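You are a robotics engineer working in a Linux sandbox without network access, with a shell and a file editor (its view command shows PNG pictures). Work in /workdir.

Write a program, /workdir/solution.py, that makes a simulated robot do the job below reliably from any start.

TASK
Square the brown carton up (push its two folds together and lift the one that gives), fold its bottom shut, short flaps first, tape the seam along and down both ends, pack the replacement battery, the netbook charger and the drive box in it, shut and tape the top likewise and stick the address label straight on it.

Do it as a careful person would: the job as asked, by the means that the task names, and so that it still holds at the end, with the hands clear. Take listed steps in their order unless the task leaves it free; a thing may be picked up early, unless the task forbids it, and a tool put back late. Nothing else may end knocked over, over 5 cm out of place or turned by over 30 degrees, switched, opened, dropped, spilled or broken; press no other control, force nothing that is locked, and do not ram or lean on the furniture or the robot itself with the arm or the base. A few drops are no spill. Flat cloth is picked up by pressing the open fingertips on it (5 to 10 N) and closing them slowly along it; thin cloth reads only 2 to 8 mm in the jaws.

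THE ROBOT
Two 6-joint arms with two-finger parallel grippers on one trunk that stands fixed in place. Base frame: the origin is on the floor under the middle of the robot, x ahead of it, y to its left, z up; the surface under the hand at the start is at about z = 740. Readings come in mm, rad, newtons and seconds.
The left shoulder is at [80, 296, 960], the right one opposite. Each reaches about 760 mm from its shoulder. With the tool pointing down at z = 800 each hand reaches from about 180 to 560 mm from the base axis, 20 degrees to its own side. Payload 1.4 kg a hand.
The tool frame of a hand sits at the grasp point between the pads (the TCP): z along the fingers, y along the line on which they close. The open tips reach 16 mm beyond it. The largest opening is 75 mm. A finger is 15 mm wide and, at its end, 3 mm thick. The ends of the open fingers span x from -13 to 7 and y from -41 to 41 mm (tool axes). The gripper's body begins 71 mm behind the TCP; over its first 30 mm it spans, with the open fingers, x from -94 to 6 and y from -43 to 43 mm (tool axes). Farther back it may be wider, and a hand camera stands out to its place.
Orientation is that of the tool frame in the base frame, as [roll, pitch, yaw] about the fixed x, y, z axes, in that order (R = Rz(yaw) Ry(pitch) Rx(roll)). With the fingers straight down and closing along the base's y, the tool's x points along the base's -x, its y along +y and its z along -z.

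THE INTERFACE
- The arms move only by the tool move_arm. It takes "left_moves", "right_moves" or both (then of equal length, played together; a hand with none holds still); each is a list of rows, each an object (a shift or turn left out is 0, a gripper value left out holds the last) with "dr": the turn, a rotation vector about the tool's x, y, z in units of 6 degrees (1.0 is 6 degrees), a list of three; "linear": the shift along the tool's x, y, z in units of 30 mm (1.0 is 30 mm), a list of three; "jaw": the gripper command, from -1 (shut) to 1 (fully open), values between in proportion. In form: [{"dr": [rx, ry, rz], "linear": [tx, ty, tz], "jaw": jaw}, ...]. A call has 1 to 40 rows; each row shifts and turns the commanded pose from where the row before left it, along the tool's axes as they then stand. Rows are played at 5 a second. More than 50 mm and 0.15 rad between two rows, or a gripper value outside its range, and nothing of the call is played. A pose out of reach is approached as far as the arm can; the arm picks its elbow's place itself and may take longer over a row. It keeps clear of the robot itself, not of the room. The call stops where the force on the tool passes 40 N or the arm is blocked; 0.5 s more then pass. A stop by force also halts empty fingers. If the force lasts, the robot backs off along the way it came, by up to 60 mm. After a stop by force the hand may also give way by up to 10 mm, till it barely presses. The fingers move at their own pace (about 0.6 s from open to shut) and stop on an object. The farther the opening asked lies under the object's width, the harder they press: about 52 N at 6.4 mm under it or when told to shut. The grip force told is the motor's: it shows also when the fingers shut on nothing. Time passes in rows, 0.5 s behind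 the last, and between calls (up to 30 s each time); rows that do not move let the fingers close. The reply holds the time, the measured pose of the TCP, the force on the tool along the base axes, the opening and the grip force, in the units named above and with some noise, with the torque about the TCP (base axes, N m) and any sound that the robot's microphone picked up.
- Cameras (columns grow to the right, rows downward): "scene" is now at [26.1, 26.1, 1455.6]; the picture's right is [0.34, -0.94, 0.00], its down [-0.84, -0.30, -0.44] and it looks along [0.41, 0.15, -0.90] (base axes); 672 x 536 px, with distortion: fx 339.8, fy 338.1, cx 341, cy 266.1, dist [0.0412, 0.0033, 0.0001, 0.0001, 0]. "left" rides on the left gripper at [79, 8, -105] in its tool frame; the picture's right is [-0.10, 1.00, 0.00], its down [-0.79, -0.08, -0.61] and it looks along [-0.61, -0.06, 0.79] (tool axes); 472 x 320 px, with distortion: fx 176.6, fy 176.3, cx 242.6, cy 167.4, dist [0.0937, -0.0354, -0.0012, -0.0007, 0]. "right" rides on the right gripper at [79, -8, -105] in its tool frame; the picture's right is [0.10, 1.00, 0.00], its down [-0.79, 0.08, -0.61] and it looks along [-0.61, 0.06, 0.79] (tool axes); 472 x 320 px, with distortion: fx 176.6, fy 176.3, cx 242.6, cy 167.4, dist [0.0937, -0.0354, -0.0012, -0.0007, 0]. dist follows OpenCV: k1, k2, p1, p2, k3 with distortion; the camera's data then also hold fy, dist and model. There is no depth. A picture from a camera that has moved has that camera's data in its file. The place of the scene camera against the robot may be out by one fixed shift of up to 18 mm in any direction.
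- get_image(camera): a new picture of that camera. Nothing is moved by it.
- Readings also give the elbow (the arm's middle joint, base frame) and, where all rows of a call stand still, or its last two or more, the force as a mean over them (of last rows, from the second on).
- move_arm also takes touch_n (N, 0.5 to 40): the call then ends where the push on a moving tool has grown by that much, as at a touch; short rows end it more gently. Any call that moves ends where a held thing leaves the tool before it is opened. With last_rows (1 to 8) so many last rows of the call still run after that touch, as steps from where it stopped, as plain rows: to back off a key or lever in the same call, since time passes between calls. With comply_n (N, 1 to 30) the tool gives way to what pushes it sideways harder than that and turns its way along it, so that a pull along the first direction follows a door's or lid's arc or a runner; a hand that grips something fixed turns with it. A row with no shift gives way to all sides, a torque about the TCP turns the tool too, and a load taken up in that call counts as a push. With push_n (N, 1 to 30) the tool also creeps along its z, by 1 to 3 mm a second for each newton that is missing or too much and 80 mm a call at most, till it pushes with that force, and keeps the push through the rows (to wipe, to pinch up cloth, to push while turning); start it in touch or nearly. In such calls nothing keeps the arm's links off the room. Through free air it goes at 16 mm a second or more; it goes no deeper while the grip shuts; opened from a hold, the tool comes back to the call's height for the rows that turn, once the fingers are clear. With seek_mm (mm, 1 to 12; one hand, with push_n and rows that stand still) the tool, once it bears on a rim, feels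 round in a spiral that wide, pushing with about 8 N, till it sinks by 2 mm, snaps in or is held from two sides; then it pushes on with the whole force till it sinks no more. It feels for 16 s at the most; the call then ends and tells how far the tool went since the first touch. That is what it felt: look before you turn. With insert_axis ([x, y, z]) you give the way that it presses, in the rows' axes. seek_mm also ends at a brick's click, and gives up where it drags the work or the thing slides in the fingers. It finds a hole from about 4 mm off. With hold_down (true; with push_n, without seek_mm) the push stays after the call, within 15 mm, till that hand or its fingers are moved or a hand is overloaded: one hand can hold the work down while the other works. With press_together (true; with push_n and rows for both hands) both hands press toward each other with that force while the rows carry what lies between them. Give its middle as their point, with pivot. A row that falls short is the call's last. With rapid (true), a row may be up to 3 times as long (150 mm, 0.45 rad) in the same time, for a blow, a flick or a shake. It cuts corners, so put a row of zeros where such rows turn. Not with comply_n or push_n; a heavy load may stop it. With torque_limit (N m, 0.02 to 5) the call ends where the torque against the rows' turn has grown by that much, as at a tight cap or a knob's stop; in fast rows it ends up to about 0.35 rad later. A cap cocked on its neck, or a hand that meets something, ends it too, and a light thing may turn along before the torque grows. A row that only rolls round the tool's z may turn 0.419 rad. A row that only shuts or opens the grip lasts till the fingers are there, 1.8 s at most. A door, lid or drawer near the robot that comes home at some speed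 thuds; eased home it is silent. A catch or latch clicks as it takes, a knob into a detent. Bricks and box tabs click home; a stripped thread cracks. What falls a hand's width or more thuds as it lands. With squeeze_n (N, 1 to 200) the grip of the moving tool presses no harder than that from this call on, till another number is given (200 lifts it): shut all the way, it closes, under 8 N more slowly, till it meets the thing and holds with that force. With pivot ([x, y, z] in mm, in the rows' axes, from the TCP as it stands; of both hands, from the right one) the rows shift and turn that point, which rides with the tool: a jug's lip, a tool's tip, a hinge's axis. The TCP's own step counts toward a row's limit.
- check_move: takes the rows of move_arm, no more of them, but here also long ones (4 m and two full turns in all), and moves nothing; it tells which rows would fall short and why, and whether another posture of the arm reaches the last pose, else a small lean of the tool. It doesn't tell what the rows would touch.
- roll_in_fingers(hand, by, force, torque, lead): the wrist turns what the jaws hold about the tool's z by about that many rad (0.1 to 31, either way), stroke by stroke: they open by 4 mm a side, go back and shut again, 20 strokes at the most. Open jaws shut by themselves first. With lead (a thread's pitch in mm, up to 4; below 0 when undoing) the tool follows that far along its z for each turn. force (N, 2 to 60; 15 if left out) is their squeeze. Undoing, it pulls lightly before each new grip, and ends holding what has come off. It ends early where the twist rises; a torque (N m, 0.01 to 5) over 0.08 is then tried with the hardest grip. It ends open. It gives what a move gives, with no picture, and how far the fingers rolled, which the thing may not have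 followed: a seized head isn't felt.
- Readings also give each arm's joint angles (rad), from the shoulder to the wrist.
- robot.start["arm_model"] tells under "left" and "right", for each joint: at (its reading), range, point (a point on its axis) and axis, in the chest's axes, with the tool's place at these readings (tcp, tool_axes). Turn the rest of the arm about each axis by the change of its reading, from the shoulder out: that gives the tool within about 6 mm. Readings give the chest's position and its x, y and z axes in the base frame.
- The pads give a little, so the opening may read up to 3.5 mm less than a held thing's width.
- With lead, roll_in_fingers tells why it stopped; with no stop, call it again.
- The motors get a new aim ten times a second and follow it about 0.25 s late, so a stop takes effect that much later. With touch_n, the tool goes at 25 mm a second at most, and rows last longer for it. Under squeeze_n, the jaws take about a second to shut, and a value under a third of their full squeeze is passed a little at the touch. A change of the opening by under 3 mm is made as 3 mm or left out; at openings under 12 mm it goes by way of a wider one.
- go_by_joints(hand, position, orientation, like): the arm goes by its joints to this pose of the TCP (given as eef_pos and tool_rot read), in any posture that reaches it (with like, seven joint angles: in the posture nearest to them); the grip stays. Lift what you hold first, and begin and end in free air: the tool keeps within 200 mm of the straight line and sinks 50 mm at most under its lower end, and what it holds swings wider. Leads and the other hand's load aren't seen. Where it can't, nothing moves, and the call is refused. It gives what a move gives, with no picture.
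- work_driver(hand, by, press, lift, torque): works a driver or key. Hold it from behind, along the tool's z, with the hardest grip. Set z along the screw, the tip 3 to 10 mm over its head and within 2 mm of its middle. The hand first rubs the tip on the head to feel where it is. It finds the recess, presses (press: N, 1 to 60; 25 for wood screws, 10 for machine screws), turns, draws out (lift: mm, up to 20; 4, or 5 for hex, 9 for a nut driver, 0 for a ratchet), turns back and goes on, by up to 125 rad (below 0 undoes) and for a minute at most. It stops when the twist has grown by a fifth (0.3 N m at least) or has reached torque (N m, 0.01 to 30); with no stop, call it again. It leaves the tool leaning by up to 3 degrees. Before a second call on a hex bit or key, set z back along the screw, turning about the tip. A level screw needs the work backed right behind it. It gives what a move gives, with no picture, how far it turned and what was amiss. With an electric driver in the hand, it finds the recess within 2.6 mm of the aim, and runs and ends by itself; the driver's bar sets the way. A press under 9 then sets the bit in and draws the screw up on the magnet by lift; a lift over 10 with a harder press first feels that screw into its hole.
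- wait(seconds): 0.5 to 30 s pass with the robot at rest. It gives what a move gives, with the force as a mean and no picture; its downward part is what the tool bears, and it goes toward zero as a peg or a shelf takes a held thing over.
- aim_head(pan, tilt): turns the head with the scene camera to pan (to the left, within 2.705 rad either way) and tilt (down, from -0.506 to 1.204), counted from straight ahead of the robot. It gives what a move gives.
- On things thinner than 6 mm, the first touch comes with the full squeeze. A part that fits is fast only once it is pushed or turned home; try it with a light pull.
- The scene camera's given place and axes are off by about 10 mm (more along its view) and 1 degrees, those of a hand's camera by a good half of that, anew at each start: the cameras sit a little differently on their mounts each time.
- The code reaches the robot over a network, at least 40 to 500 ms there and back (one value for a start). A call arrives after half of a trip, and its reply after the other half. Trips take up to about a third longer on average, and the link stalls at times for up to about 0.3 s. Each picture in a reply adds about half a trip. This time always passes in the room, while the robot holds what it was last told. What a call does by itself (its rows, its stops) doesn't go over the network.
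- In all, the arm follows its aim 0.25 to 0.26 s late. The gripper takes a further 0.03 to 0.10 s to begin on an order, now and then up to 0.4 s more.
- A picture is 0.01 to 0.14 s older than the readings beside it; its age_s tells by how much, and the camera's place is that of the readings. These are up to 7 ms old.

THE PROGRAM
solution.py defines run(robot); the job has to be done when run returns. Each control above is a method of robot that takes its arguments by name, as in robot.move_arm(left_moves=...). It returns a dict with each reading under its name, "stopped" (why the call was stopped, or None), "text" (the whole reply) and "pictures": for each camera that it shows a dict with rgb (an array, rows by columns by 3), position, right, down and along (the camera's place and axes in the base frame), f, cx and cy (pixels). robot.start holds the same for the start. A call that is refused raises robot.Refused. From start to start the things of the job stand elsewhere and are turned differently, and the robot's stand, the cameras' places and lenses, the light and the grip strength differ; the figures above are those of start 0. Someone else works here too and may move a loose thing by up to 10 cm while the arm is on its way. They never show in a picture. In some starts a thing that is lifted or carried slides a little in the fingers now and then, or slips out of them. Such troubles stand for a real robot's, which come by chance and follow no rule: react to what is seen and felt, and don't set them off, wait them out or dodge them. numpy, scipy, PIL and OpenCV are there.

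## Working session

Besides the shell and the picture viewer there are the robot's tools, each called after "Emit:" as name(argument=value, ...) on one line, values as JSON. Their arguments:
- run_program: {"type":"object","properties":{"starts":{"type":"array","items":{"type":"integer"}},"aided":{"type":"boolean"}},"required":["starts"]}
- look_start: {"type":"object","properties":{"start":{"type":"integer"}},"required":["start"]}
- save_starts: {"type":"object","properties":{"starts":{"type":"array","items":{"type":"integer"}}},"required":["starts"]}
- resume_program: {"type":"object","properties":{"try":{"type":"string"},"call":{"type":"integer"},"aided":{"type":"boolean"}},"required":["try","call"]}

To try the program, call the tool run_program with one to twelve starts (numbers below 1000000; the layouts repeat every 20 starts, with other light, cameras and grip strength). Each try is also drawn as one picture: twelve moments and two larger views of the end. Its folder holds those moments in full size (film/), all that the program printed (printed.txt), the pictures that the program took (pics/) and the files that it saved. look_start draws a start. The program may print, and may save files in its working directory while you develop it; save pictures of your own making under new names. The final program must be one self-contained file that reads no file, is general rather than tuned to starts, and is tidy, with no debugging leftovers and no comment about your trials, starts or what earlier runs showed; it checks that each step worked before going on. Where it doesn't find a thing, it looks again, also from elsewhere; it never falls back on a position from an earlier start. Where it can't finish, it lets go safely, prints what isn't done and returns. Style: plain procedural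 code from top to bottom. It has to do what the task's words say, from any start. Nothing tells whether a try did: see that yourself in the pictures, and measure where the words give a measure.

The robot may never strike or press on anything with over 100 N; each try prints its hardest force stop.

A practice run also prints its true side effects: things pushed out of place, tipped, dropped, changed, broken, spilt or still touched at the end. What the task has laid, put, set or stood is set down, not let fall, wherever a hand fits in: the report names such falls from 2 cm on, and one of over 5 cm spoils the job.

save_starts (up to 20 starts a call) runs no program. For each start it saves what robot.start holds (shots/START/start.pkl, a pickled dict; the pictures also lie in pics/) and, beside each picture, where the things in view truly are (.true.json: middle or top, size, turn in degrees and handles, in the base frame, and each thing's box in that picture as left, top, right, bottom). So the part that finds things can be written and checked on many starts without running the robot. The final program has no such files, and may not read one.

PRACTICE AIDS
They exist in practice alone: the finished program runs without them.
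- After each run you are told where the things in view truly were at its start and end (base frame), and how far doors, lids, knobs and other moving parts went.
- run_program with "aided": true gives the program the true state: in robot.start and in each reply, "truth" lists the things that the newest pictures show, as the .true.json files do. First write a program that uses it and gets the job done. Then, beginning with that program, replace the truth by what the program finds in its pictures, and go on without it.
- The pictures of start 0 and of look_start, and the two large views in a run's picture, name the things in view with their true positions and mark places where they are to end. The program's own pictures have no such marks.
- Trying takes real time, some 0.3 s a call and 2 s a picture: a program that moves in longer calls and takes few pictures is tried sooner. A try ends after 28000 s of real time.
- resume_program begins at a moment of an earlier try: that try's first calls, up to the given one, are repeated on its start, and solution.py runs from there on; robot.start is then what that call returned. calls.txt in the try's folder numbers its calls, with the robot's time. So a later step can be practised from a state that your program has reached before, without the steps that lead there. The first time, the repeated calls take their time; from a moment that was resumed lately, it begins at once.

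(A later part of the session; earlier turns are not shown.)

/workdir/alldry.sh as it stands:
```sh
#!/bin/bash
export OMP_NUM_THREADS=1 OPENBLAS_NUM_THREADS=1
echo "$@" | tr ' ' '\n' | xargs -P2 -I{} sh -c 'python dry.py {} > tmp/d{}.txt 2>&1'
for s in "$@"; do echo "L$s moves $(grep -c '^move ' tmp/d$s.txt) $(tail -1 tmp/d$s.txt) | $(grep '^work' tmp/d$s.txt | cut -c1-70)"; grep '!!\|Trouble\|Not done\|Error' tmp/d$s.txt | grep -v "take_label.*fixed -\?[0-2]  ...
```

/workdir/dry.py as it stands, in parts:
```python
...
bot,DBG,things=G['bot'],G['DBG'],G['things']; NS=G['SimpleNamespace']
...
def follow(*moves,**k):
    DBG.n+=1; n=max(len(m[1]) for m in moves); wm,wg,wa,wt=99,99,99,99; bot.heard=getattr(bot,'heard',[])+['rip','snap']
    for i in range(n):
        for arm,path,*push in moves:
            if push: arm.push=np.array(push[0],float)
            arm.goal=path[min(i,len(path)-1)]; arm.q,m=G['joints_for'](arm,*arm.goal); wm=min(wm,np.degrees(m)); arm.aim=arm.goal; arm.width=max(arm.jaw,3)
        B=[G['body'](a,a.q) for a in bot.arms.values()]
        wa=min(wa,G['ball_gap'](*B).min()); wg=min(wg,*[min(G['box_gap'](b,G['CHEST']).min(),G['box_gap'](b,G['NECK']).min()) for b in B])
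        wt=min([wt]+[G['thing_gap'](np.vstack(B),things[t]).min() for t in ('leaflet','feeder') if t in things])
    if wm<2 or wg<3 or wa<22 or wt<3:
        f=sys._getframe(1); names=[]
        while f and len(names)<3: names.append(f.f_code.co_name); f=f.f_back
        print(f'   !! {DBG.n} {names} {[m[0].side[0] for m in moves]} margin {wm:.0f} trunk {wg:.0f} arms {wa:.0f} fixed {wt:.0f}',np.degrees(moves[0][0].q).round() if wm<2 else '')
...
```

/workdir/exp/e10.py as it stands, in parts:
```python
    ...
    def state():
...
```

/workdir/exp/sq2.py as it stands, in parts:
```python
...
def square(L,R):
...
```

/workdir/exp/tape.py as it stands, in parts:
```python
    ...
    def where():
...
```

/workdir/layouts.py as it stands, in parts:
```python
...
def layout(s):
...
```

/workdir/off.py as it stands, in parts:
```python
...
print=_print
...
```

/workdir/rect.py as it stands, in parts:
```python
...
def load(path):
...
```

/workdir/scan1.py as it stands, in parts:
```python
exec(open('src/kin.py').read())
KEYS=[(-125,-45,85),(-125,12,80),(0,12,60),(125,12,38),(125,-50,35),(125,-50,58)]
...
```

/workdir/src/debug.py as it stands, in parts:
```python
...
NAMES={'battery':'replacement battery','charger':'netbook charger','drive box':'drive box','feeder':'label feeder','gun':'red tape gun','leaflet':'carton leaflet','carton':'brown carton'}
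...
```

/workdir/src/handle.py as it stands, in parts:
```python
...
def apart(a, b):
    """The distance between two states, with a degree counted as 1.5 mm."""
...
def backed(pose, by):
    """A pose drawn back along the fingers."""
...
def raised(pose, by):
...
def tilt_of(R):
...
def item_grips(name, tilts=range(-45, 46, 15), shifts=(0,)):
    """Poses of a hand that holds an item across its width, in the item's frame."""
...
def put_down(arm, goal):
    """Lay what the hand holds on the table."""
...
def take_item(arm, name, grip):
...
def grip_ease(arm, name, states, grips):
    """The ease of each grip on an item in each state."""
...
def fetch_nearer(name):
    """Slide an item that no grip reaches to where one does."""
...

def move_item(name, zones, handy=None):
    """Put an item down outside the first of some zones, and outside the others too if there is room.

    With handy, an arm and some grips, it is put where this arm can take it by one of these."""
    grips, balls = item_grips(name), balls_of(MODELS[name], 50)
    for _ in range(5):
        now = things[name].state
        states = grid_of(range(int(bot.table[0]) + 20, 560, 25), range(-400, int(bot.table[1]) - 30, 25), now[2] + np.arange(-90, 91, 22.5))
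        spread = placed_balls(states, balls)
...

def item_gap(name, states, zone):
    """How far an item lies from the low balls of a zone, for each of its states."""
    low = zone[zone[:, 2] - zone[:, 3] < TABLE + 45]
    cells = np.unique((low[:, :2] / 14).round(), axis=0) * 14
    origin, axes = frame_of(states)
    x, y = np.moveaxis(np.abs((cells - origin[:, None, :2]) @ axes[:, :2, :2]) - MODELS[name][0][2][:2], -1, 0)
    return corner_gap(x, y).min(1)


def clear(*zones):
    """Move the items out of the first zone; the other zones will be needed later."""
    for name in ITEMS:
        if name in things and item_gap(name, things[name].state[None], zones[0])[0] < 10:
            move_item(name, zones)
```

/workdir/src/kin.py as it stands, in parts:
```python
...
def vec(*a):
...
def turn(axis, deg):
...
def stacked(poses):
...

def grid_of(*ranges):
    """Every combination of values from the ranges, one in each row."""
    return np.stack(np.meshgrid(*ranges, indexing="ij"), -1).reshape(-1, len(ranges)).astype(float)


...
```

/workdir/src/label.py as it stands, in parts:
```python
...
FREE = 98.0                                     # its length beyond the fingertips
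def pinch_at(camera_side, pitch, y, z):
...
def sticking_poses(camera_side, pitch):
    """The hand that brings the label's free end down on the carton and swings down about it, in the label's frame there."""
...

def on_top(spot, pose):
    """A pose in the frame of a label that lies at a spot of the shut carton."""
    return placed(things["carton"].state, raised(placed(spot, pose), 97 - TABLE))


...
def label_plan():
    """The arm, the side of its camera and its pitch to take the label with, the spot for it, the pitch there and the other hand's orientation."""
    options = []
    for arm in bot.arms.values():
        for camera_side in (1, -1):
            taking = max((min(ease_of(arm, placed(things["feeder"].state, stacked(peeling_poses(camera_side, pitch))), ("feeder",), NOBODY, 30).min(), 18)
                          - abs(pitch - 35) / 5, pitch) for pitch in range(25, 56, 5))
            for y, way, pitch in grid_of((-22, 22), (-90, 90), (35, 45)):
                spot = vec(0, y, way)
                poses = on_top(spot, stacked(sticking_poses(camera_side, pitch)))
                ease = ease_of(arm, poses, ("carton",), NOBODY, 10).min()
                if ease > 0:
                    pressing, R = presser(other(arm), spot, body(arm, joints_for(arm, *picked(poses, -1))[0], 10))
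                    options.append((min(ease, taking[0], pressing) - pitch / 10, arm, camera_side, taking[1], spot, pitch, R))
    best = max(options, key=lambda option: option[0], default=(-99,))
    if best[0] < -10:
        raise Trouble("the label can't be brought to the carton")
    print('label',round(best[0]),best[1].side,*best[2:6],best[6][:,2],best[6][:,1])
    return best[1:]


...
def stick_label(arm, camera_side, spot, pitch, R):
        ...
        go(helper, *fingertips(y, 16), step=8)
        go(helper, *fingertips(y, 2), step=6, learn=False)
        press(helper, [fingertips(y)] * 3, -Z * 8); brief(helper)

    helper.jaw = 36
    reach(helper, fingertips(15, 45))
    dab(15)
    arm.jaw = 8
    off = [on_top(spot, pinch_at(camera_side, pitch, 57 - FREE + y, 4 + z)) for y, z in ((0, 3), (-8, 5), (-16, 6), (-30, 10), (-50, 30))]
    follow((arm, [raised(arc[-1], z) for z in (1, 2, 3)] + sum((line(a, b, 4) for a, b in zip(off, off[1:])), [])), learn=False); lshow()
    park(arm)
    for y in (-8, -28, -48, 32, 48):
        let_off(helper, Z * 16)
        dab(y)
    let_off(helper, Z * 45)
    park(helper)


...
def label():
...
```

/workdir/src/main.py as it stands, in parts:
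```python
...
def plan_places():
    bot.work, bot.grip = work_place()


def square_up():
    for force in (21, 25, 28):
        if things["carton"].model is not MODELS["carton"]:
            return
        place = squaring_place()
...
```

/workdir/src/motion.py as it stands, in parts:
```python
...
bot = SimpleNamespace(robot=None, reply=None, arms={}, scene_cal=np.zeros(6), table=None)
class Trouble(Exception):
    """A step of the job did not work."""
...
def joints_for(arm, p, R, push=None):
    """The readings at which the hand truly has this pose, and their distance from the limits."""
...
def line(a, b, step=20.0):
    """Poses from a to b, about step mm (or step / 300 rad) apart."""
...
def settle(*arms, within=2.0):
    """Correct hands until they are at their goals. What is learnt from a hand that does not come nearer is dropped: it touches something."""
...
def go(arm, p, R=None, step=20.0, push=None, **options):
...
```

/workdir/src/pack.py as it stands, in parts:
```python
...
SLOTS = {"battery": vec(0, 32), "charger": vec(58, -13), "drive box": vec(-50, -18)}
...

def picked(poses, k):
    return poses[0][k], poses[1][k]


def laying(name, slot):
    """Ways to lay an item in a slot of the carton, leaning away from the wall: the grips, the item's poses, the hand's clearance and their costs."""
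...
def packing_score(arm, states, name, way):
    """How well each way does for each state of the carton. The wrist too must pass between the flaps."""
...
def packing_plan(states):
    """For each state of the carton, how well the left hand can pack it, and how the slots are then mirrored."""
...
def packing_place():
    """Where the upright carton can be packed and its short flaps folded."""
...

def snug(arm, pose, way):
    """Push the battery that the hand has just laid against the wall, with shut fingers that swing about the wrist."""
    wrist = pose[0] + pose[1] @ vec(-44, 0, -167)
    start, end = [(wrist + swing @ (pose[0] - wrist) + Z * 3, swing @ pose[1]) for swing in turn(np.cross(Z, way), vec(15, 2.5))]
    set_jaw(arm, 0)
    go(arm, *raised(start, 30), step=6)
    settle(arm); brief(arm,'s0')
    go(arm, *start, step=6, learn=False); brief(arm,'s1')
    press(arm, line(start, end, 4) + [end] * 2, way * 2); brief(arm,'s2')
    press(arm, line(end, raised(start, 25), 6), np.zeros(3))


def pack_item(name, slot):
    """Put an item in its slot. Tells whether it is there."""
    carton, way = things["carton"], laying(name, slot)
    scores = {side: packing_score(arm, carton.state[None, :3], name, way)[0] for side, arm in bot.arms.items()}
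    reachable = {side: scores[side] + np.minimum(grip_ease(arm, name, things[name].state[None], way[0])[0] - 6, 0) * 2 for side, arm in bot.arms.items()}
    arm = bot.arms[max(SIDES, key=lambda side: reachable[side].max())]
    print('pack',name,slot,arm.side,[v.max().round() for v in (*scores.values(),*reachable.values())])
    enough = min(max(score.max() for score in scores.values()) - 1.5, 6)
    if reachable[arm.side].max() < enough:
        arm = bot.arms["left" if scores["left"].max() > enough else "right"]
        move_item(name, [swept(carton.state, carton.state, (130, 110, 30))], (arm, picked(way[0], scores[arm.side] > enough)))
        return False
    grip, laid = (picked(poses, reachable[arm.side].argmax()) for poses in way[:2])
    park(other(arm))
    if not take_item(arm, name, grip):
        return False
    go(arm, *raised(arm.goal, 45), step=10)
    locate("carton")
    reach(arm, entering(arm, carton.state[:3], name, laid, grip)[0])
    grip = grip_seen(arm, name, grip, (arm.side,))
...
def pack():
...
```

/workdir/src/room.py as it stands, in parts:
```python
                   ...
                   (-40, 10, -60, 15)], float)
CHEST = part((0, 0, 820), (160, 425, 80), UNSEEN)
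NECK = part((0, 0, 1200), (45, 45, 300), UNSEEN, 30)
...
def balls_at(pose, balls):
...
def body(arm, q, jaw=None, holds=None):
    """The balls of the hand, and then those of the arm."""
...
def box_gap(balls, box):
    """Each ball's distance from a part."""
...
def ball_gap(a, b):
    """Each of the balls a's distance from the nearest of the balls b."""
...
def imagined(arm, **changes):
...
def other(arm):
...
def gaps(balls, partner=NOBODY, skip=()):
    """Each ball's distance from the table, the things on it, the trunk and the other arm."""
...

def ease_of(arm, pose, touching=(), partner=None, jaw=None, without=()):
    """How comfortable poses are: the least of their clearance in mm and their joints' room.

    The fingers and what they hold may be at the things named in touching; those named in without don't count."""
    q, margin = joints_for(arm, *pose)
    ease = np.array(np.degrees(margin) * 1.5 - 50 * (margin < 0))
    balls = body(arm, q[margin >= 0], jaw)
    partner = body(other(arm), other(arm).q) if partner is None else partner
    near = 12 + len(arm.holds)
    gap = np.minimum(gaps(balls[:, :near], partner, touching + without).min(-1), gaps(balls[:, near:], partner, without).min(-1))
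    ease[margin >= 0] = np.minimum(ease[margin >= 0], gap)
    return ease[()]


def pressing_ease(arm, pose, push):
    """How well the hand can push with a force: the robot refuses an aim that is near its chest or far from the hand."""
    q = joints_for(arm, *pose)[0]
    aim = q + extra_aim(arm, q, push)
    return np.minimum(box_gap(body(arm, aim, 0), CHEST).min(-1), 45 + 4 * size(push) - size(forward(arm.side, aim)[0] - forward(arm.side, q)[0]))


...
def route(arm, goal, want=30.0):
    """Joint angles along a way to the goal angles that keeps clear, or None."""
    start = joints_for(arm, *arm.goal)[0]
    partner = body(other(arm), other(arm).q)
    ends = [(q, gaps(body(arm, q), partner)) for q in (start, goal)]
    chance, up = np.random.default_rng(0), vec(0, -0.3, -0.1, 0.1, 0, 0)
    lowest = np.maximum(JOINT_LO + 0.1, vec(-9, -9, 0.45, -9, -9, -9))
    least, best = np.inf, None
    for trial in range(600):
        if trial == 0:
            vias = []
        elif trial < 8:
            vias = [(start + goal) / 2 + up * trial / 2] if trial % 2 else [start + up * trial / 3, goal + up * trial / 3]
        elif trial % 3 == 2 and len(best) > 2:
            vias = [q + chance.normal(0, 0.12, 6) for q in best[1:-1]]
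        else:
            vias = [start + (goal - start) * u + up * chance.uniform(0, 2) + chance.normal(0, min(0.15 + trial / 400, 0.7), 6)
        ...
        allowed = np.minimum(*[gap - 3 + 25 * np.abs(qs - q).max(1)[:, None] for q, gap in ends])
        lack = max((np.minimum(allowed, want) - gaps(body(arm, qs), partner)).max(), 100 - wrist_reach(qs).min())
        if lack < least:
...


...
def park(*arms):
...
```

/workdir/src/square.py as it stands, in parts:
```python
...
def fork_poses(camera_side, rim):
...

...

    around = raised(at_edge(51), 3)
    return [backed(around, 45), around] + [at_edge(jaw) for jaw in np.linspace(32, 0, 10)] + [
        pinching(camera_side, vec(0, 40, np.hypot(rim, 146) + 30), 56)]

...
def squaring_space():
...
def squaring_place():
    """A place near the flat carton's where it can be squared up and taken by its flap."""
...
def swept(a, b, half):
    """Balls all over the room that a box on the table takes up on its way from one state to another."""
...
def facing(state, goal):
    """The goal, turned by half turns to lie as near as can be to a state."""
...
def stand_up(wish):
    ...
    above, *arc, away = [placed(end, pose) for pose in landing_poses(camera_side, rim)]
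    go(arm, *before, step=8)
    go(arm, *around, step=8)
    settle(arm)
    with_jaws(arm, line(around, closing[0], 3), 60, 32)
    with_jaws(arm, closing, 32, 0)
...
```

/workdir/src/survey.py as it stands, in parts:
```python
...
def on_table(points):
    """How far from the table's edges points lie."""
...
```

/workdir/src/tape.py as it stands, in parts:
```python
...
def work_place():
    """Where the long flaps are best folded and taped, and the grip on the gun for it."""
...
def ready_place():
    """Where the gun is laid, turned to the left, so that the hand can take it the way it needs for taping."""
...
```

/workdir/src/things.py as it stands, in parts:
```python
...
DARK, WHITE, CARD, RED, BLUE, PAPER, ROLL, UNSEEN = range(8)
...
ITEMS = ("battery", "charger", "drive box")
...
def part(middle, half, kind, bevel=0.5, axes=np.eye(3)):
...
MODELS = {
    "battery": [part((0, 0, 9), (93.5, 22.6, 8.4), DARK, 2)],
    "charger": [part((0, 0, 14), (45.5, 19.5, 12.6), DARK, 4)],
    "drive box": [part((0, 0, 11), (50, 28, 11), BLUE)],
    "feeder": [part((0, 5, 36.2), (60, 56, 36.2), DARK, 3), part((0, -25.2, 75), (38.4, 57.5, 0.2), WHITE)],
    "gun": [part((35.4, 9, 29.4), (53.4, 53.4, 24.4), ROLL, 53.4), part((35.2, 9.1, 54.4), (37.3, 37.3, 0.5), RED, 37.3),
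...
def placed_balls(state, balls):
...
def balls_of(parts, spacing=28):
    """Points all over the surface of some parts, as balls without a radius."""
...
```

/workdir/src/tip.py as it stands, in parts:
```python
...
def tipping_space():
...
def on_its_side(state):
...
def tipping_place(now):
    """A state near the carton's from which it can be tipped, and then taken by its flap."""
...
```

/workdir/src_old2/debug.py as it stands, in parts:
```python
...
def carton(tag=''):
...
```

View /workdir/tmp/m.png

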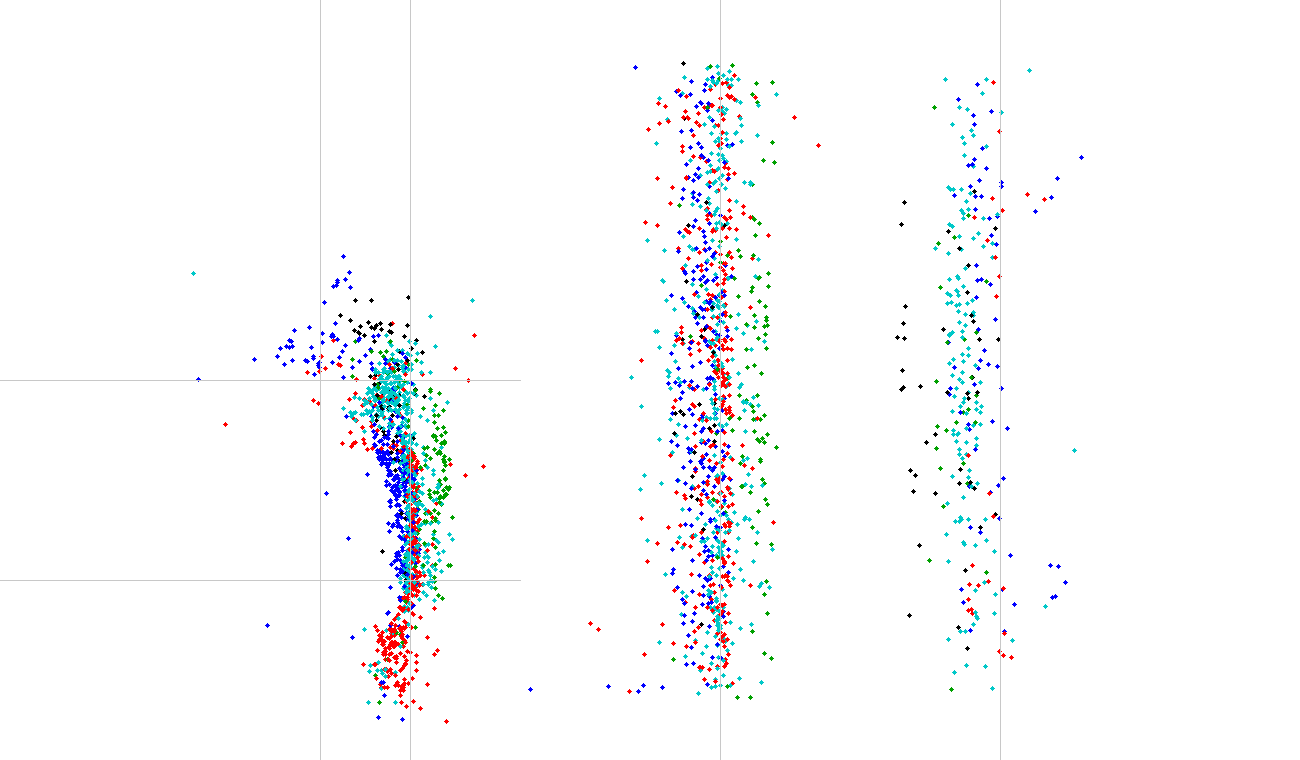

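```bash
cd /workdir; export OMP_NUM_THREADS=1 OPENBLAS_NUM_THREADS=1; cat > t44.py <<'E'
from off import *
from scipy.optimize import least_squares
Q,ok,side,P,RR,BB=pickle.load(open('tmp/bodyQ.pkl','rb'))
def gap(x,detail=False):
    box=part((0,0,(x[1]+x[2])/2),(x[0],x[3],(x[1]-x[2])/2),UNSEEN)
    ex=x[5:].reshape(-1,4); ex=np.vstack([ex,ex*vec(1,-1,1,1)])
    B=np.concatenate([BB,balls_at((P,RR),ex)],1)
    g=np.minimum(box_gap(B,box)-x[4],box_gap(B,NECK))
    sh=ball_gap(B[:,:21],np.array([(60,300,920,50.),(60,-300,920,50)]))
    if detail: return g,sh
    return np.minimum(g.min(1),sh.min(1))
def res(x):
    g=gap(x); r=np.where(ok,np.minimum(g,0),g); return np.where(r>0,r*2.5,r)
for x0 in ([150,865,795,430,8],[150,865,795,430,8,-90,40,-80,15],[150,865,795,430,8,-90,40,-80,15,-60,55,-60,15]):
    r=least_squares(res,np.array(x0,float),loss='soft_l1',f_scale=3); g=gap(r.x); print(r.x.round(),np.percentile(g[~ok],[1,10,50,90,97,99,100]))
G,sh=gap(r.x,True); j=G.argmin(1)
for b in np.unique(j):
    m=(j==b)&~ok
    if m.sum()>5: print(b,m.sum(),np.percentile(g[m],[0,10,50,90,100]))
for i in np.flatnonzero((g>9)&~ok): print(side[i],P[i].round(),np.degrees(Q[i]).round(),j[i],g[i].round())
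E
python t44.py
```

```text
[199. 895. 759. 470. -35.] [-20.2 -11.7  -2.9  11.3  18.8  24.   41.3]
[202. 901. 751. 477. -40. -86.  53. -59.  11.] [-19.8  -9.8  -1.7   3.1  14.4  24.7  40.7]
[209. 907. 744. 483. -47. -91.  58. -63.   5. -76.  53. -51.  12.] [-19.7  -9.9  -1.6   2.9  14.4  24.7  40.8]
0 168 [-5.8 -2.6  0.6 15.9 40.8]
1 37 [-6.9 -4.8 -1.1  1.6  5.3]
2 38 [-8.6 -5.5 -1.   3.8 22.5]
3 39 [-11.9  -6.9  -1.9   4.2   6.6]
4 120 [-11.7  -5.8  -2.3   2.8  18.1]
5 7 [-0.2  1.1  3.9  8.3 10.2]
6 142 [-6.8 -2.7  0.3 12.7 35.3]
7 31 [-6.2 -4.1 -0.6  2.   9.3]
8 46 [-7.3 -4.9 -1.   2.7 32.3]
9 31 [-8.2 -5.1  0.   5.4 16.7]
10 141 [-11.4  -6.5  -2.5   1.4  20.8]
11 7 [-4.8 -3.9  0.2  6.1  6.7]
12 9 [-11.8 -10.4  -1.9  10.6  17.9]
13 6 [-6.  -6.  -2.1  5.7  8.2]
14 9 [-8.6 -8.1 -3.5  1.3  1.7]
19 250 [-21.  -17.4  -8.7  -0.2   4. ]
20 47 [-21.9 -18.7 -10.   -4.9   1.4]
23 8 [-11.3  -9.7  -1.8   1.3   3.4]
31 60 [-4.4 -3.  -0.9  1.5  2.8]
32 44 [-7.2 -4.5 -0.8  1.7 35.5]
33 82 [-5.1 -3.1 -1.1  1.1  4.1]
34 49 [-24.7  -6.5  -1.6   1.3   8. ]
left [162. 413. 914.] [-71. -52. 153.  56.  83.  66.] 0 20.0
left [170. 230. 895.] [ 10. -21. 143.  70.  88.  97.] 0 27.0
left [206. 334. 854.] [ -2.  -1. 139.  50. 101.   3.] 0 21.0
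left [183. 342. 897.] [  2. -32. 147.  63.  92. -65.] 6 16.0
left [188. 363. 841.] [-12.  -0. 142.  47. 101.  -6.] 0 13.0
left [183. 274. 899.] [ -9. -16. 139.  75.  89. 102.] 0 32.0
left [192. 270. 843.] [ 14.   5. 138.  52.  91.   3.] 6 13.0
left [244. 405. 889.] [-41. -24. 146.  34.  78.   7.] 2 21.0
left [218. 295. 864.] [  3.  -8. 140.  49.  93.   7.] 0 21.0
left [227. 214. 852.] [ 16. -11. 145.  37.  79.   3.] 10 13.0
left [212. 228. 870.] [ 40. -10. 141.  47. 105.  -2.] 8 14.0
right [ 130. -198.  914.] [ 57. -29. 140.  70. 105.  71.] 0 30.0
right [ 161. -317.  907.] [-44.  -7. 139.  70.  73.  12.] 6 22.0
right [ 164. -299.  883.] [ 32. -18. 146.  67. 122.  66.] 0 17.0
right [ 171. -325.  895.] [-24.  -3. 134.  67.  81.  -4.] 6 13.0
right [ 143. -379.  919.] [-45. -26. 138.  67.  94.  19.] 0 41.0
right [ 191. -333.  902.] [-39. -33. 147.  65.  85.  80.] 6 20.0
right [ 169. -300.  896.] [ -6. -15. 139.  74.  71. -82.] 0 17.0
right [ 141. -343.  896.] [-51.  -5. 139.  70.  84.  25.] 0 14.0
right [ 160. -411.  899.] [-24. -43. 152.  59.  96. -83.] 0 14.0
right [ 200. -233.  836.] [ 28.  -0. 141.  44.  93.   3.] 4 12.0
right [ 212. -325.  891.] [ 32. -41. 158.  56. 111. -87.] 0 13.0
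right [ 180. -292.  912.] [ 29. -15. 138.  67. 106.  -5.] 0 26.0
right [ 267. -293.  882.] [-22. -28. 154.  27.  65.  19.] 10 21.0
right [ 265. -301.  883.] [ 18. -18. 144.  37. 113.   3.] 4 17.0
right [ 204. -364.  872.] [-30. -12. 140.  50.  88.  13.] 7 9.0
right [ 210. -241.  861.] [ 14. -12. 143.  46.  80. -12.] 0 10.0
right [ 221. -371.  902.] [  -6.  -32.  147.   60.   94. -114.] 0 23.0
left [203. 243. 855.] [ 24.  -9. 143.  46.  90. -10.] 6 13.0
left [223. 325. 898.] [  25.  -10.  140.   70.  109. -109.] 32 36.0
left [187. 265. 951.] [ 39. -49. 142.  67.  98. -45.] 6 35.0
left [199. 313. 886.] [  -4.  -26.  145.   67.   77. -110.] 6 10.0
left [210. 240. 894.] [  1. -10. 137.  56.  69.  -6.] 6 33.0
left [196. 392. 909.] [-29. -21. 137.  55.  97.   6.] 0 32.0
left [148. 241. 920.] [ 68. -12. 137.  77.  99. -53.] 0 9.0
left [225. 341. 885.] [-24. -28. 147.  44.  86.  23.] 2 22.0
left [132. 196. 908.] [ 49. -15. 135.  65.  83.  -9.] 0 26.0
left [173. 212. 886.] [ 20. -31. 148.  62.  90.  99.] 0 10.0
left [151. 200. 909.] [ 18.  -7. 135.  66.  64.  -8.] 0 16.0
left [154. 389. 889.] [-51. -30. 146.  66.  69. -94.] 6 13.0
left [240. 329. 862.] [-18. -10. 141.  42.  81.  -1.] 4 18.0
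left [186. 219. 841.] [  1.  12. 139.  49.  61.  -1.] 0 10.0
left [156. 224. 912.] [ 39. -27. 140.  72.  76. -80.] 0 25.0
left [207. 253. 847.] [ 21.  -6. 143.  45.  91.  -9.] 6 11.0
left [231. 287. 886.] [ 28. -73. 169.  38. 106. -36.] 9 17.0
left [219. 228. 832.] [  4.  -7. 150.  32.  73.  18.] 12 18.0
right [ 191. -272.  900.] [ 30. -31. 145.  67.  89. -90.] 0 23.0
right [ 215. -360.  888.] [ 27.  16. 139.  59. 140.   4.] 4 10.0
right [ 122. -323.  904.] [-27.  -1. 138.  74.  85. -11.] 6 19.0
right [ 194. -318.  899.] [-36. -24. 144.  68.  83.  88.] 6 27.0
right [ 180. -325.  892.] [-37. -43. 152.  61.  59. -62.] 0 17.0
right [ 137. -346.  914.] [-44. -15. 137.  77.  71. -56.] 6 16.0
right [ 246. -256.  912.] [-11. -27. 145.  44.  65.  15.] 8 32.0
right [ 198. -356.  897.] [-41. -39. 150.  60.  88.  91.] 6 14.0
right [ 187. -281.  922.] [ 64.  -4. 143.  71. 122. -28.] 32 16.0
right [ 184. -251.  897.] [ 44. -11. 138.  62. 106.  -5.] 0 11.0
right [ 178. -379.  900.] [-30. -44. 150.  59.  79. -77.] 0 15.0
right [ 159. -398.  908.] [ -19.  -21.  140.   73.   96. -102.] 6 27.0
right [ 206. -256.  900.] [-35. -19. 152.  62.  60.  76.] 6 17.0
right [ 173. -208.  899.] [ 59. -37. 149.  66. 121. 112.] 6 15.0
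right [ 174. -358.  895.] [-34. -23. 142.  67.  70. -79.] 0 25.0
right [ 231. -252.  842.] [ -9.  -4. 146.  37.  67.  11.] 10 19.0
right [224. 127. 818.] [ 69.  46.  76.  52.  76. -70.] 5 10.0
```

```bash
cd /workdir; export OMP_NUM_THREADS=1 OPENBLAS_NUM_THREADS=1; cat > t44.py <<'E'
from off import *
from scipy.optimize import least_squares
Q,ok,side,P,RR,BB=pickle.load(open('tmp/bodyQ.pkl','rb'))
S=np.where(side=='left',1,-1)
def gap(x,detail=False):
    box=part((0,0,(x[1]+x[2])/2),(x[0],x[3],(x[1]-x[2])/2),UNSEEN)
    ex=x[9:].reshape(-1,4); ex=np.vstack([ex,ex*vec(1,-1,1,1)])
    B=np.concatenate([BB,balls_at((P,RR),ex)],1)
    g=np.minimum(box_gap(B,box)-x[4],box_gap(B,NECK))
    sh=ball_gap(np.concatenate([B[:,:22],B[:,23:26],B[:,31:]],1),np.array([(x[5],300,x[6],x[7]),(x[5],-300,x[6],x[7])]))
    if detail: return g,sh
    return np.minimum(g.min(1),sh.min(1))
def res(x):
    g=gap(x); r=np.where(ok,np.minimum(g,0),g); return np.where(r>0,r*3,r)
for x0 in ([160,865,795,430,0,70,950,75,0,-88,52,-60,12],[160,865,795,430,0,90,950,60,0,-88,52,-60,12]):
    r=least_squares(lambda x:np.r_[res(x),x[4]*30],np.array(x0,float),loss='soft_l1',f_scale=4); g=gap(r.x); print(r.x.round(),np.percentile(g[~ok],[1,10,50,90,97,99,100]))
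G,sh=gap(r.x,True); m=(sh.min(1)<G.min(1))&~ok; print(m.sum(),np.percentile(g[m],[0,10,50,90,100]),np.bincount(sh.argmin(1)[m]))
for i in np.flatnonzero((g>9)&~ok): print(side[i],P[i].round(),np.degrees(Q[i]).round(),g[i].round())
print(np.percentile(np.degrees(Q[m,2]),[0,10,50,90,100]))
E
python t44.py
```

```text
[  163.   860.   789.   435.    -0.    52.   957.    71. 33323.   -79.    47.   -60.    19.] [-19.8 -10.9  -2.3   2.    4.4   6.8  16.1]
[   163.    860.    789.    435.     -0.     52.    957.     71. -20633.    -79.     47.    -60.     19.] [-19.8 -10.9  -2.3   2.    4.4   6.8  16.1]
110 [-26.8 -13.3  -3.8   4.3  16.1] [ 0  0  1  0  8  1  0  0  0  1 12  0  0  0  0  0  0  0  0 72  2  0  1  0  0  6  6]
left [217. -68. 835.] [ 73.  35.  93.  53.  90. -86.] 11.0
left [214. -72. 810.] [  67.   37.   93.   52.   73. -100.] 12.0
right [ 161. -317.  907.] [-44.  -7. 139.  70.  73.  12.] 16.0
right [ 141. -343.  896.] [-51.  -5. 139.  70.  84.  25.] 12.0
left [ 201. -111.  856.] [  76.   24.  107.   32.   88. -103.] 12.0
left [229. 100. 829.] [ 60.  11. 130.  41.  91. -79.] 9.0
right [ 122. -323.  904.] [-27.  -1. 138.  74.  85. -11.] 11.0
right [224. 127. 818.] [ 69.  46.  76.  52.  76. -70.] 11.0
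[ 59.2 137.7 144.  154.2 172.8]
```

```bash
cd /workdir; export OMP_NUM_THREADS=1 OPENBLAS_NUM_THREADS=1; cat layouts.py; cat > t45.py <<'E'
from off import *
import json
exec(open('layouts.py').read())
for n in range(20):
    T={t['name']:t for t in json.load(open(glob.glob(f'shots/{n}/**/*scene*.true.json',recursive=True)[0]))['things']} if 0 else None
    f=glob.glob(f'shots/{n}/**/*scene*.true.json',recursive=True)
    j=json.load(open(f[0])) if f else []
    j=j if isinstance(j,list) else next(v for v in j.values() if isinstance(v,list))
    T={t['name']:t for t in j}
    ok=layout(n)
    print(n,np.round(bot.table) if ok else None,*['%s(%d %d %d)'%(k[:3],*T[v].get('centre',T[v].get('middle'))[:2],T[v].get('yaw',0)) for k,v in NAMES.items() if v in T])
E
python t45.py
```

```text
"""layouts as perceived in earlier runs"""
def layout(s):
    things.clear()
    for r in sorted(glob.glob('/workdir/runs/*_start*/ck_survey.pkl'))[::-1]:
        if int(r.split('start')[1].split('/')[0])%20==s:
            d=pickle.load(open(r,'rb')); bot.table=d['bot']['table']
            for n,t in d['things'].items(): new_thing(n,*t['state'])
            return True
    if not os.path.exists(f'/workdir/tmp/ba{s}.pkl'): return False
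    for n,st in pickle.load(open(f'/workdir/tmp/ba{s}.pkl','rb'))['states'].items(): new_thing(n.replace('flat ',''),*st)
    bot.table=(max(205,things['leaflet'].state[0]-600),things['leaflet'].state[1]+260); return True
def top_view(extra=(),label=''):
    k=.3; im=np.full((int(750*k),int(1150*k),3),255,np.uint8); px=lambda p:np.int32(np.round(np.c_[(500-p[:,1])*k,(850-p[:,0])*k]))
    cv2.polylines(im,[px(np.array([[bot.table[0],-700],[bot.table[0],bot.table[1]],[900,bot.table[1]]]))],0,(150,150,150)); cv2.polylines(im,[px(np.array([[160,-425],[160,425]]))],0,(0,0,0))
    for parts,col in [(parts_of(t),{'carton':(30,100,160),'gun':(0,0,255),'feeder':(0,140,0)}.get(n,(0,0,0))) for n,t in things.items()]+list(extra):
        for p in parts: cv2.polylines(im,[cv2.convexHull(px(balls_of([p])))],1,col,1)
    cv2.putText(im,label,(2,im.shape[0]-3),0,.38,(0,0,200)); return im
0 [215. 470.] bat(210 329 90) cha(510 138 -58) dri(352 397 164) gun(401 -272 11) lea(701 211 -87) car(264 34 -82)
1 [205. 459.] bat(592 375 123) cha(398 332 -49) dri(472 218 -6) car(499 41 -82)
2 [205. 350.] bat(327 268 -34) cha(259 147 160) dri(487 159 113) fee(539 -207 -71) lea(708 96 -90) car(312 -74 -90)
3 None bat(490 289 -27) cha(488 151 -9) dri(614 28 123) fee(676 -190 -90) gun(464 -406 10) car(420 -30 -90)
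4 [210. 310.] bat(287 257 -142) cha(301 116 -121) dri(479 121 -20) fee(604 -248 -94) lea(709 70 -90) car(258 -77 -65)
5 [205. 365.] bat(387 358 150) cha(255 175 107) dri(561 193 71) fee(569 -160 -105) gun(469 -430 -4) car(390 -6 -105)
6 [213. 277.] bat(514 214 -147) cha(635 -60 -18) dri(589 70 74) fee(636 -308 -111) gun(488 -522 16) car(403 -139 -86)
7 None bat(343 239 -1) cha(376 96 -121) dri(497 57 52) gun(493 -474 17) lea(725 79 -91) car(362 -119 -90)
8 None bat(404 261 4) cha(545 170 39) dri(316 173 -10) fee(599 -163 -109) gun(395 -389 19) lea(709 170 -90)
9 [205. 327.] bat(461 287 60) cha(324 166 -153) dri(512 -49 77) fee(641 -280 -80) gun(494 -459 4) car(289 -14 -73)
10 None bat(450 335 -80) cha(314 295 126) dri(581 272 -164) fee(626 -5 -78) gun(541 -311 -10) car(390 67 -78)
11 [206. 266.] bat(404 262 -84) cha(456 55 -30) dri(546 187 164) fee(689 -300 -96) gun(517 -503 7) car(479 -156 -94)
12 [205. 493.] bat(292 344 177) cha(341 240 -108) dri(503 83 93) fee(549 -128 -107) gun(364 -343 -2) car(286 38 -103)
13 [210. 410.] bat(371 323 168) cha(498 48 109) dri(516 206 175) fee(531 -182 -98) gun(460 -357 2) car(249 105 -74)
14 None bat(511 298 -144) cha(235 308 162) dri(510 169 -165) fee(576 -90 -90) gun(364 -306 10) car(320 70 -90)
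15 None bat(418 206 -160) cha(306 412 -66) dri(632 93 71) gun(438 -338 11) car(450 -11 -76)
16 None bat(551 205 -134) cha(356 208 -80) dri(559 -105 -162) car(353 -77 -89)
17 [205. 332.] bat(327 221 169) cha(532 -115 102) dri(537 171 152) fee(626 -240 -90) gun(414 -456 10) car(370 -80 -90)
18 None bat(358 147 107) cha(515 52 -170) dri(621 -40 -24) car(379 -128 -85)
19 None bat(401 237 -82) cha(274 152 131) dri(547 57 140) fee(593 -258 -86) gun(431 -497 11) car(392 -122 -81)
```

```bash
cd /workdir; python - <<'E'
import re
def sub(f,a,b,n=1):
    s=open(f).read(); assert s.count(a)>=1,(f,a); open(f,'w').write(s.replace(a,b) if n==0 else s.replace(a,b,n))
f='src/room.py'
sub(f,'CHEST = part((0, 0, 820), (160, 425, 80), UNSEEN)','CHEST = part((0, 0, 800), (163, 435, 63), UNSEEN)\nSHOULDERS = np.array([(52, 300, 957, 71), (52, -300, 957, 71)], float)')
sub(f,'''def ease_of(arm,''','''def trunk_gap(arm, q, jaw=None):
    """How far the arm is from where the robot, which goes by its readings, would take it for touching the trunk."""
    jaw = arm.jaw if jaw is None else jaw
    balls = body(imagined(arm, cal=np.zeros(15)), q, jaw, [(-79, y, -60, 19) for y in (10 + jaw / 2, -10 - jaw / 2)])
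    return np.minimum(box_gap(balls, CHEST).min(-1), ball_gap(balls[..., :24, :], SHOULDERS).min(-1))


def ease_of(arm,''')
sub(f,'''    ease[margin >= 0] = np.minimum(ease[margin >= 0], gap)
''','''    ease[margin >= 0] = np.min([ease[margin >= 0], gap, trunk_gap(arm, q[margin >= 0], jaw) - 5], axis=0)
''')
sub(f,'np.minimum(box_gap(body(arm, aim, 0), CHEST).min(-1), 45','np.minimum(trunk_gap(arm, aim, 30), 45')
sub(f,'''    ends = [(q, gaps(body(arm, q), partner)) for q in (start, goal)]
''','''
    def clearance(q):
        return np.concatenate([gaps(body(arm, q), partner), trunk_gap(arm, q)[..., None]], -1)

    ends = [(q, clearance(q)) for q in (start, goal)]
''')
sub(f,'(np.minimum(allowed, want) - gaps(body(arm, qs), partner)).max()','(np.minimum(allowed, want) - clearance(qs)).max()')
f='src/square.py'
sub(f,'''    return [backed(around, 45), around] +''','''    return [backed((around[0] - turn(X, -50) @ Z * 13, R), 50), around] +''')
sub(f,'''    go(arm, *before, step=8)
    go(arm, *around, step=8)
    settle(arm)
''','''    before = raised(before, -np.clip(carton.state[7], 0, 20))
    go(arm, *before, step=8)
    settle(arm, within=4)
    follow((arm, line(before, backed(before, -22), 8) + line(backed(before, -22), around, 6)))
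    settle(arm)
''')
sub(f,'''        go(arm, *before, step=8)
        return False''','''        go(arm, *backed(around, 50), step=8)
        return False''')
f='src/handle.py'
s=open(f).read(); i=s.index('def move_item'); j=s.index('def item_gap')
s=s[:i]+'''def move_item(name, zone, handy=None):
    """Put an item down outside a zone; if there is room, also off the places needed later and where it is handy for packing.

    With handy, an arm and some grips, it has to lie where this arm can take it by one of these."""
    grips, balls = item_grips(name), balls_of(MODELS[name], 50)
    for _ in range(5):
        now = things[name].state
        states = grid_of(range(int(bot.table[0]) + 20, 580, 25), range(int(bot.table[1]) - 25, -400, -25), now[2] + np.arange(-90, 91, 22.5))
        spread = placed_balls(states, balls)
        room = gaps(spread, skip=(name, "table")).min(1)
        keep = (room > 20) & (on_table(spread).min(1) > -12) & (item_gap(name, states, zone) > 20)
        states, cost = states[keep], (apart(states, now) / 100 + np.clip(50 - room, 0, 30) / 6)[keep]
        if not handy:
            cost += sum(np.clip(5 - item_gap(name, states, later) / 9, 0, 5) for later in bot.needed)
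        states, cost = (a[np.argsort(cost)[:900]] for a in (states, cost))
        packer, packing_grips = handy or (bot.arms["left"], bot.packing_grips[name])
        cost += (grip_ease(packer, name, states, packing_grips).max(1) < 10) * (100 if handy else 6)
        options = []
        for arm in bot.arms.values():
            here = np.minimum(grip_ease(arm, name, now[None], grips)[0], 18)
            if here.max() > 2 and len(states):
                some = picked(grips, here > 2)
                ease = np.minimum(grip_ease(arm, name, states, some), here[here > 2])
                score = ease * 0.7 - 100 * (ease < 2) - cost[:, None] - tilt_of(some[1]) / 12
                i, k = np.unravel_index(score.argmax(), score.shape)
                options.append((score[i, k], arm, picked(some, k), states[i]))
        if not options:
            fetch_nearer(name)
            continue
        score, arm, grip, goal = max(options, key=lambda option: option[0])
        print('move',name,round(score),arm.side,now.round(),goal.round(),tilt_of(grip[1]).round())
        if score < -80:
            raise Trouble("no room for the " + name)
        park(other(arm))
        if take_item(arm, name, grip):
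            go(arm, *raised(arm.goal, 45), step=10)
            put_down(arm, goal)
            return
    raise Trouble("the %s could not be moved" % name)


'''+s[j:]
i=s.index('def clear(')
s=s[:i]+'''def clear(zone):
    """Move the items out of a zone."""
    for name in ITEMS:
        if name in things and item_gap(name, things[name].state[None], zone)[0] < 10:
            move_item(name, zone)
'''
open(f,'w').write(s)
sub('src/pack.py','''def picked(poses, k):
    return poses[0][k], poses[1][k]


''','')
sub('src/kin.py','''def grid_of(''','''def picked(poses, k):
    return poses[0][k], poses[1][k]


def grid_of(''')
f='src/pack.py'
sub(f,'''    enough = min(max(score.max() for score in scores.values()) - 1.5, 6)
    if reachable[arm.side].max() < enough:
        arm = bot.arms["left" if scores["left"].max() > enough else "right"]
        move_item(name, [swept(carton.state, carton.state, (130, 110, 30))], (arm, picked(way[0], scores[arm.side] > enough)))
''','''    enough = min(scores["left"].max() - 1.5, 6)
    if reachable[arm.side].max() < enough:
        move_item(name, swept(carton.state, carton.state, (130, 100, 30)), (bot.arms["left"], picked(way[0], scores["left"] > enough)))
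''')
sub(f,'''def snug(''','''def packing_grips(state):
    """For each item, the grips by which the left hand can best pack it."""
    mirror, grips = packing_plan(state[None])[1][0], {}
    for name, slot in SLOTS.items():
        way = laying(name, slot * mirror)
        grips[name] = picked(way[0], np.argsort(-packing_score(bot.arms["left"], state[None], name, way)[0])[:10])
    return grips


def snug(''')
sub('src/main.py','''    bot.work, bot.grip = work_place()
''','''    bot.work, bot.grip = work_place()
    squaring, tipping, packing = squaring_place(), tipping_place(bot.work), packing_place()
    bot.packing_grips = packing_grips(packing)
    bot.needed = [placed_balls(squaring, squaring_space()), placed_balls(tipping, tipping_space()), placed_balls(ready_place(), balls_of(MODELS["gun"])),
                  swept(squaring, facing(squaring, bot.work), (120, 125, 30)), swept(bot.work, facing(bot.work, tipping), (130, 90, 30)),
                  swept(on_its_side(tipping), facing(tipping, packing), (120, 125, 30)), swept(packing, facing(packing, bot.work), (113, 73, 30))]
''')
sub('src/label.py','''def on_top(''','''def leaving_poses(camera_side, pitch):
    """The hand that slips off the label once that is pressed on."""
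    return [pinch_at(camera_side, pitch, 57 - FREE + y, 4 + z) for y, z in ((0, 3), (-8, 5), (-16, 6), (-30, 10), (-45, 28))]


def on_top(''')
sub('src/label.py','''    off = [on_top(spot, pinch_at(camera_side, pitch, 57 - FREE + y, 4 + z)) for y, z in ((0, 3), (-8, 5), (-16, 6), (-30, 10), (-50, 30))]
''','''    off = [on_top(spot, pose) for pose in leaving_poses(camera_side, pitch)]
''')
sub('src/label.py','''                poses = on_top(spot, stacked(sticking_poses(camera_side, pitch)))
''','''                poses = on_top(spot, stacked(sticking_poses(camera_side, pitch) + leaving_poses(camera_side, pitch)))
''')
sub('src/label.py','''body(arm, joints_for(arm, *picked(poses, -1))[0], 10))''','''body(arm, joints_for(arm, *picked(poses, [-5, -1]))[0], 10).reshape(-1, 4))''')
E
sed -i "s/min(G\['box_gap'\](b,G\['CHEST'\]).min(),G\['box_gap'\](b,G\['NECK'\]).min()) for b in B\]/G['trunk_gap'](a,a.q) for a in bot.arms.values()]/" dry.py; ./mk.sh exp/whole.py; time ./alldry.sh 0 1 2 4 5 6 9 11 12 13 17
```

```text
Still running in the background as job /tmp/bash_jobs.1000/c808b1f92278 (pid 12666).
```

```bash
cd /workdir; cat /tmp/bash_jobs.1000/c808b1f92278/stdout /tmp/bash_jobs.1000/c808b1f92278/stderr
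```

```text
L0 moves 2 dry end, calls 452 cpu 110 | work [440. 100. 155.] [22.1 12.9  3.9] 44.127633978728504 -8.020414634
   !! 172 ['roll', 'tape', 'attempt'] ['r'] margin 42 trunk 99 arms 20 fixed 68 
   !! 173 ['roll', 'tape', 'attempt'] ['r'] margin 36 trunk 99 arms 20 fixed 68 
   !! 177 ['roll', 'tape', 'attempt'] ['r'] margin 30 trunk 98 arms 22 fixed 68 
   !! 389 ['roll', 'tape', 'attempt'] ['r'] margin 27 trunk 82 arms 20 fixed 82 
   !! 390 ['roll', 'tape', 'attempt'] ['r'] margin 21 trunk 67 arms 18 fixed 82 
   !! 391 ['roll', 'tape', 'attempt'] ['r'] margin 20 trunk 68 arms 19 fixed 82 
L1 moves 1 dry end, calls 413 cpu 141 | work [455.   0. 150.] [ 8.6 35.  23.2] 119.36478205210085 15.539662749
   !! 26 ['go', 'open_carton', 'square_up'] ['l'] margin -12 trunk 93 arms 99 fixed 99 [  1.  75.  14. 100.  61. -17.]
   !! 31 ['travel', 'park', 'locate'] ['l'] margin -11 trunk 97 arms 99 fixed 99 [-54.  -0.  72.  68.  90.   0.]
Trouble: the label can't be brought to the carton
Trouble: the label can't be brought to the carton
Trouble: the label can't be brought to the carton
Not done 14 stick the label on
L2 moves 3 dry end, calls 418 cpu 111 | work [440.   0. 150.] [ 7.9 27.2 11.9] 39.31745284690767 17.9382109717
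   !! 44 ['go', 'stand_up', 'stand_on_end'] ['r'] margin -10 trunk 99 arms 99 fixed 99 [ 42.  60.  14.  94.  96. -64.]
   !! 45 ['travel', 'park', 'locate'] ['r'] margin -6 trunk 99 arms 99 fixed 99 [-54.  -0.  72.  68.  90.   0.]
   !! 67 ['leave_flaps', 'fold_short_flaps', 'shut_short_flaps'] ['l', 'r'] margin -3 trunk 99 arms 75 fixed 99 [ 29.  12.  85.  60.  68. -42.]
   !! 69 ['travel', 'park', 'look_round'] ['r'] margin -3 trunk 99 arms 99 fixed 99 [-54.  -0.  72.  68.  90.   0.]
Trouble: the label can't be brought to the carton
Trouble: the label can't be brought to the carton
L4 moves 3 dry end, calls 418 cpu 112 | work [440.   0. 150.] [ 7.9 27.2 11.9] 47.199079858131505 17.938210971
Trouble: the label can't be brought to the carton
Trouble: the label can't be brought to the carton
Trouble: the label can't be brought to the carton
Not done 14 stick the label on
L5 moves 2 dry end, calls 436 cpu 107 | work [500.  60. 155.] [17.8 33.6 33.2] 41.97512279991609 9.24718974059
   !! 43 ['go', 'stand_up', 'stand_on_end'] ['l'] margin -7 trunk 99 arms 99 fixed 99 [ 28.  59.  14.  95.  96. -63.]
   !! 44 ['travel', 'park', 'locate'] ['l'] margin -7 trunk 99 arms 99 fixed 99 [-54.  -0.  72.  68.  90.   0.]
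   !! 66 ['leave_flaps', 'fold_short_flaps', 'shut_short_flaps'] ['l', 'r'] margin -4 trunk 99 arms 75 fixed 99 [  4.  28.  62.  88.  59. -85.]
   !! 67 ['travel', 'park', 'look_round'] ['l'] margin 1 trunk 99 arms 99 fixed 99 [-54.  -0.  72.  68.  90.   0.]
   !! 68 ['travel', 'park', 'look_round'] ['r'] margin -3 trunk 99 arms 99 fixed 99 [-54.  -0.  72.  68.  90.   0.]
   !! 435 ['press', 'let_off', 'stick_label'] ['r'] margin -1 trunk 95 arms 99 fixed 42 [ 26.  72.  14.  77.  51. -63.]
L6 moves 4 dry end, calls 437 cpu 100 | work [440. -20. 150.] [ 4.1 28.6 19.3] 137.25941757541744 16.406965942
   !! 34 ['go', 'stand_up', 'stand_on_end'] ['r'] margin -7 trunk 99 arms 99 fixed 99 [ 43.  59.  14.  95.  96. -62.]
   !! 35 ['travel', 'park', 'locate'] ['r'] margin -7 trunk 99 arms 99 fixed 99 [-54.  -0.  72.  68.  90.   0.]
   !! 57 ['leave_flaps', 'fold_short_flaps', 'shut_short_flaps'] ['l', 'r'] margin 1 trunk 99 arms 74 fixed 99 [ 31.   8.  90.  59.  69. -40.]
   !! 59 ['travel', 'park', 'look_round'] ['r'] margin 1 trunk 99 arms 99 fixed 99 [-54.  -0.  72.  68.  90.   0.]
Trouble: the label can't be brought to the carton
Trouble: the label can't be brought to the carton
L9 moves 5 dry end, calls 442 cpu 127 | work [440. -20. 150.] [ 4.1 28.6 19.3] 94.11031957895125 16.4069659422
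   !! 52 ['go', 'stand_up', 'stand_on_end'] ['r'] margin 2 trunk 99 arms 99 fixed 99 [ 45.  49.  33.  86.  97. -61.]
   !! 53 ['travel', 'park', 'locate'] ['r'] margin 2 trunk 99 arms 99 fixed 99 [-54.  -0.  72.  68.  90.   0.]
Trouble: the label can't be brought to the carton
Trouble: the label can't be brought to the carton
Trouble: the label can't be brought to the carton
Not done 14 stick the label on
L11 moves 2 dry end, calls 409 cpu 130 | work [425. -60. 150.] [-54.   21.4   6. ] 127.83917916110613 13.877367
   !! 44 ['go', 'stand_up', 'stand_on_end'] ['r'] margin -1 trunk 99 arms 99 fixed 99 [ 31.  52.  28.  89.  97. -60.]
   !! 45 ['travel', 'park', 'locate'] ['r'] margin -1 trunk 99 arms 99 fixed 99 [-54.  -0.  72.  68.  90.   0.]
   !! 73 ['go', 'drag', 'come_to_flaps'] ['l'] margin -2 trunk 99 arms 99 fixed 99 [ 54.  58.  14.  80. 102.  21.]
Trouble: the label can't be brought to the carton
Trouble: the label can't be brought to the carton
Trouble: the label can't be brought to the carton
L12 moves 2 dry end, calls 359 cpu 184 | work [425.  80. 165.] [ 7.8 22.6  6.4] 37.646024620326656 14.914134214
Trouble: the battery could not be moved
Trouble: the battery could not be moved
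Trouble: the battery could not be moved
Not done 8 stand it upright
L13 moves 2 dry end, calls 453 cpu 99 | work [440.  20. 155.] [ 6.7 21.9 14. ] 32.36696030662269 18.5389028125
   !! 421 ['take_label', 'label', 'attempt'] ['l'] margin 16 trunk 91 arms 99 fixed 3 
   !! 452 ['press', 'let_off', 'stick_label'] ['r'] margin -4 trunk 99 arms 99 fixed 99 [29. 65. 23. 92. 90. 84.]
   !! 453 ['travel', 'park', 'stick_label'] ['r'] margin -3 trunk 99 arms 99 fixed 99 [-54.  -0.  72.  68.  90.   0.]
L17 moves 0 dry end, calls 24 cpu 65 | work [455.  60. 155.] [14.9 29.  19. ] 84.37652401630012 14.3740332448
Trouble: the charger is out of reach
Trouble: the charger is out of reach
Trouble: the charger is out of reach
Not done 2 stand it bottom up

real	10m49.553s
user	20m1.324s
sys	1m8.850s
```

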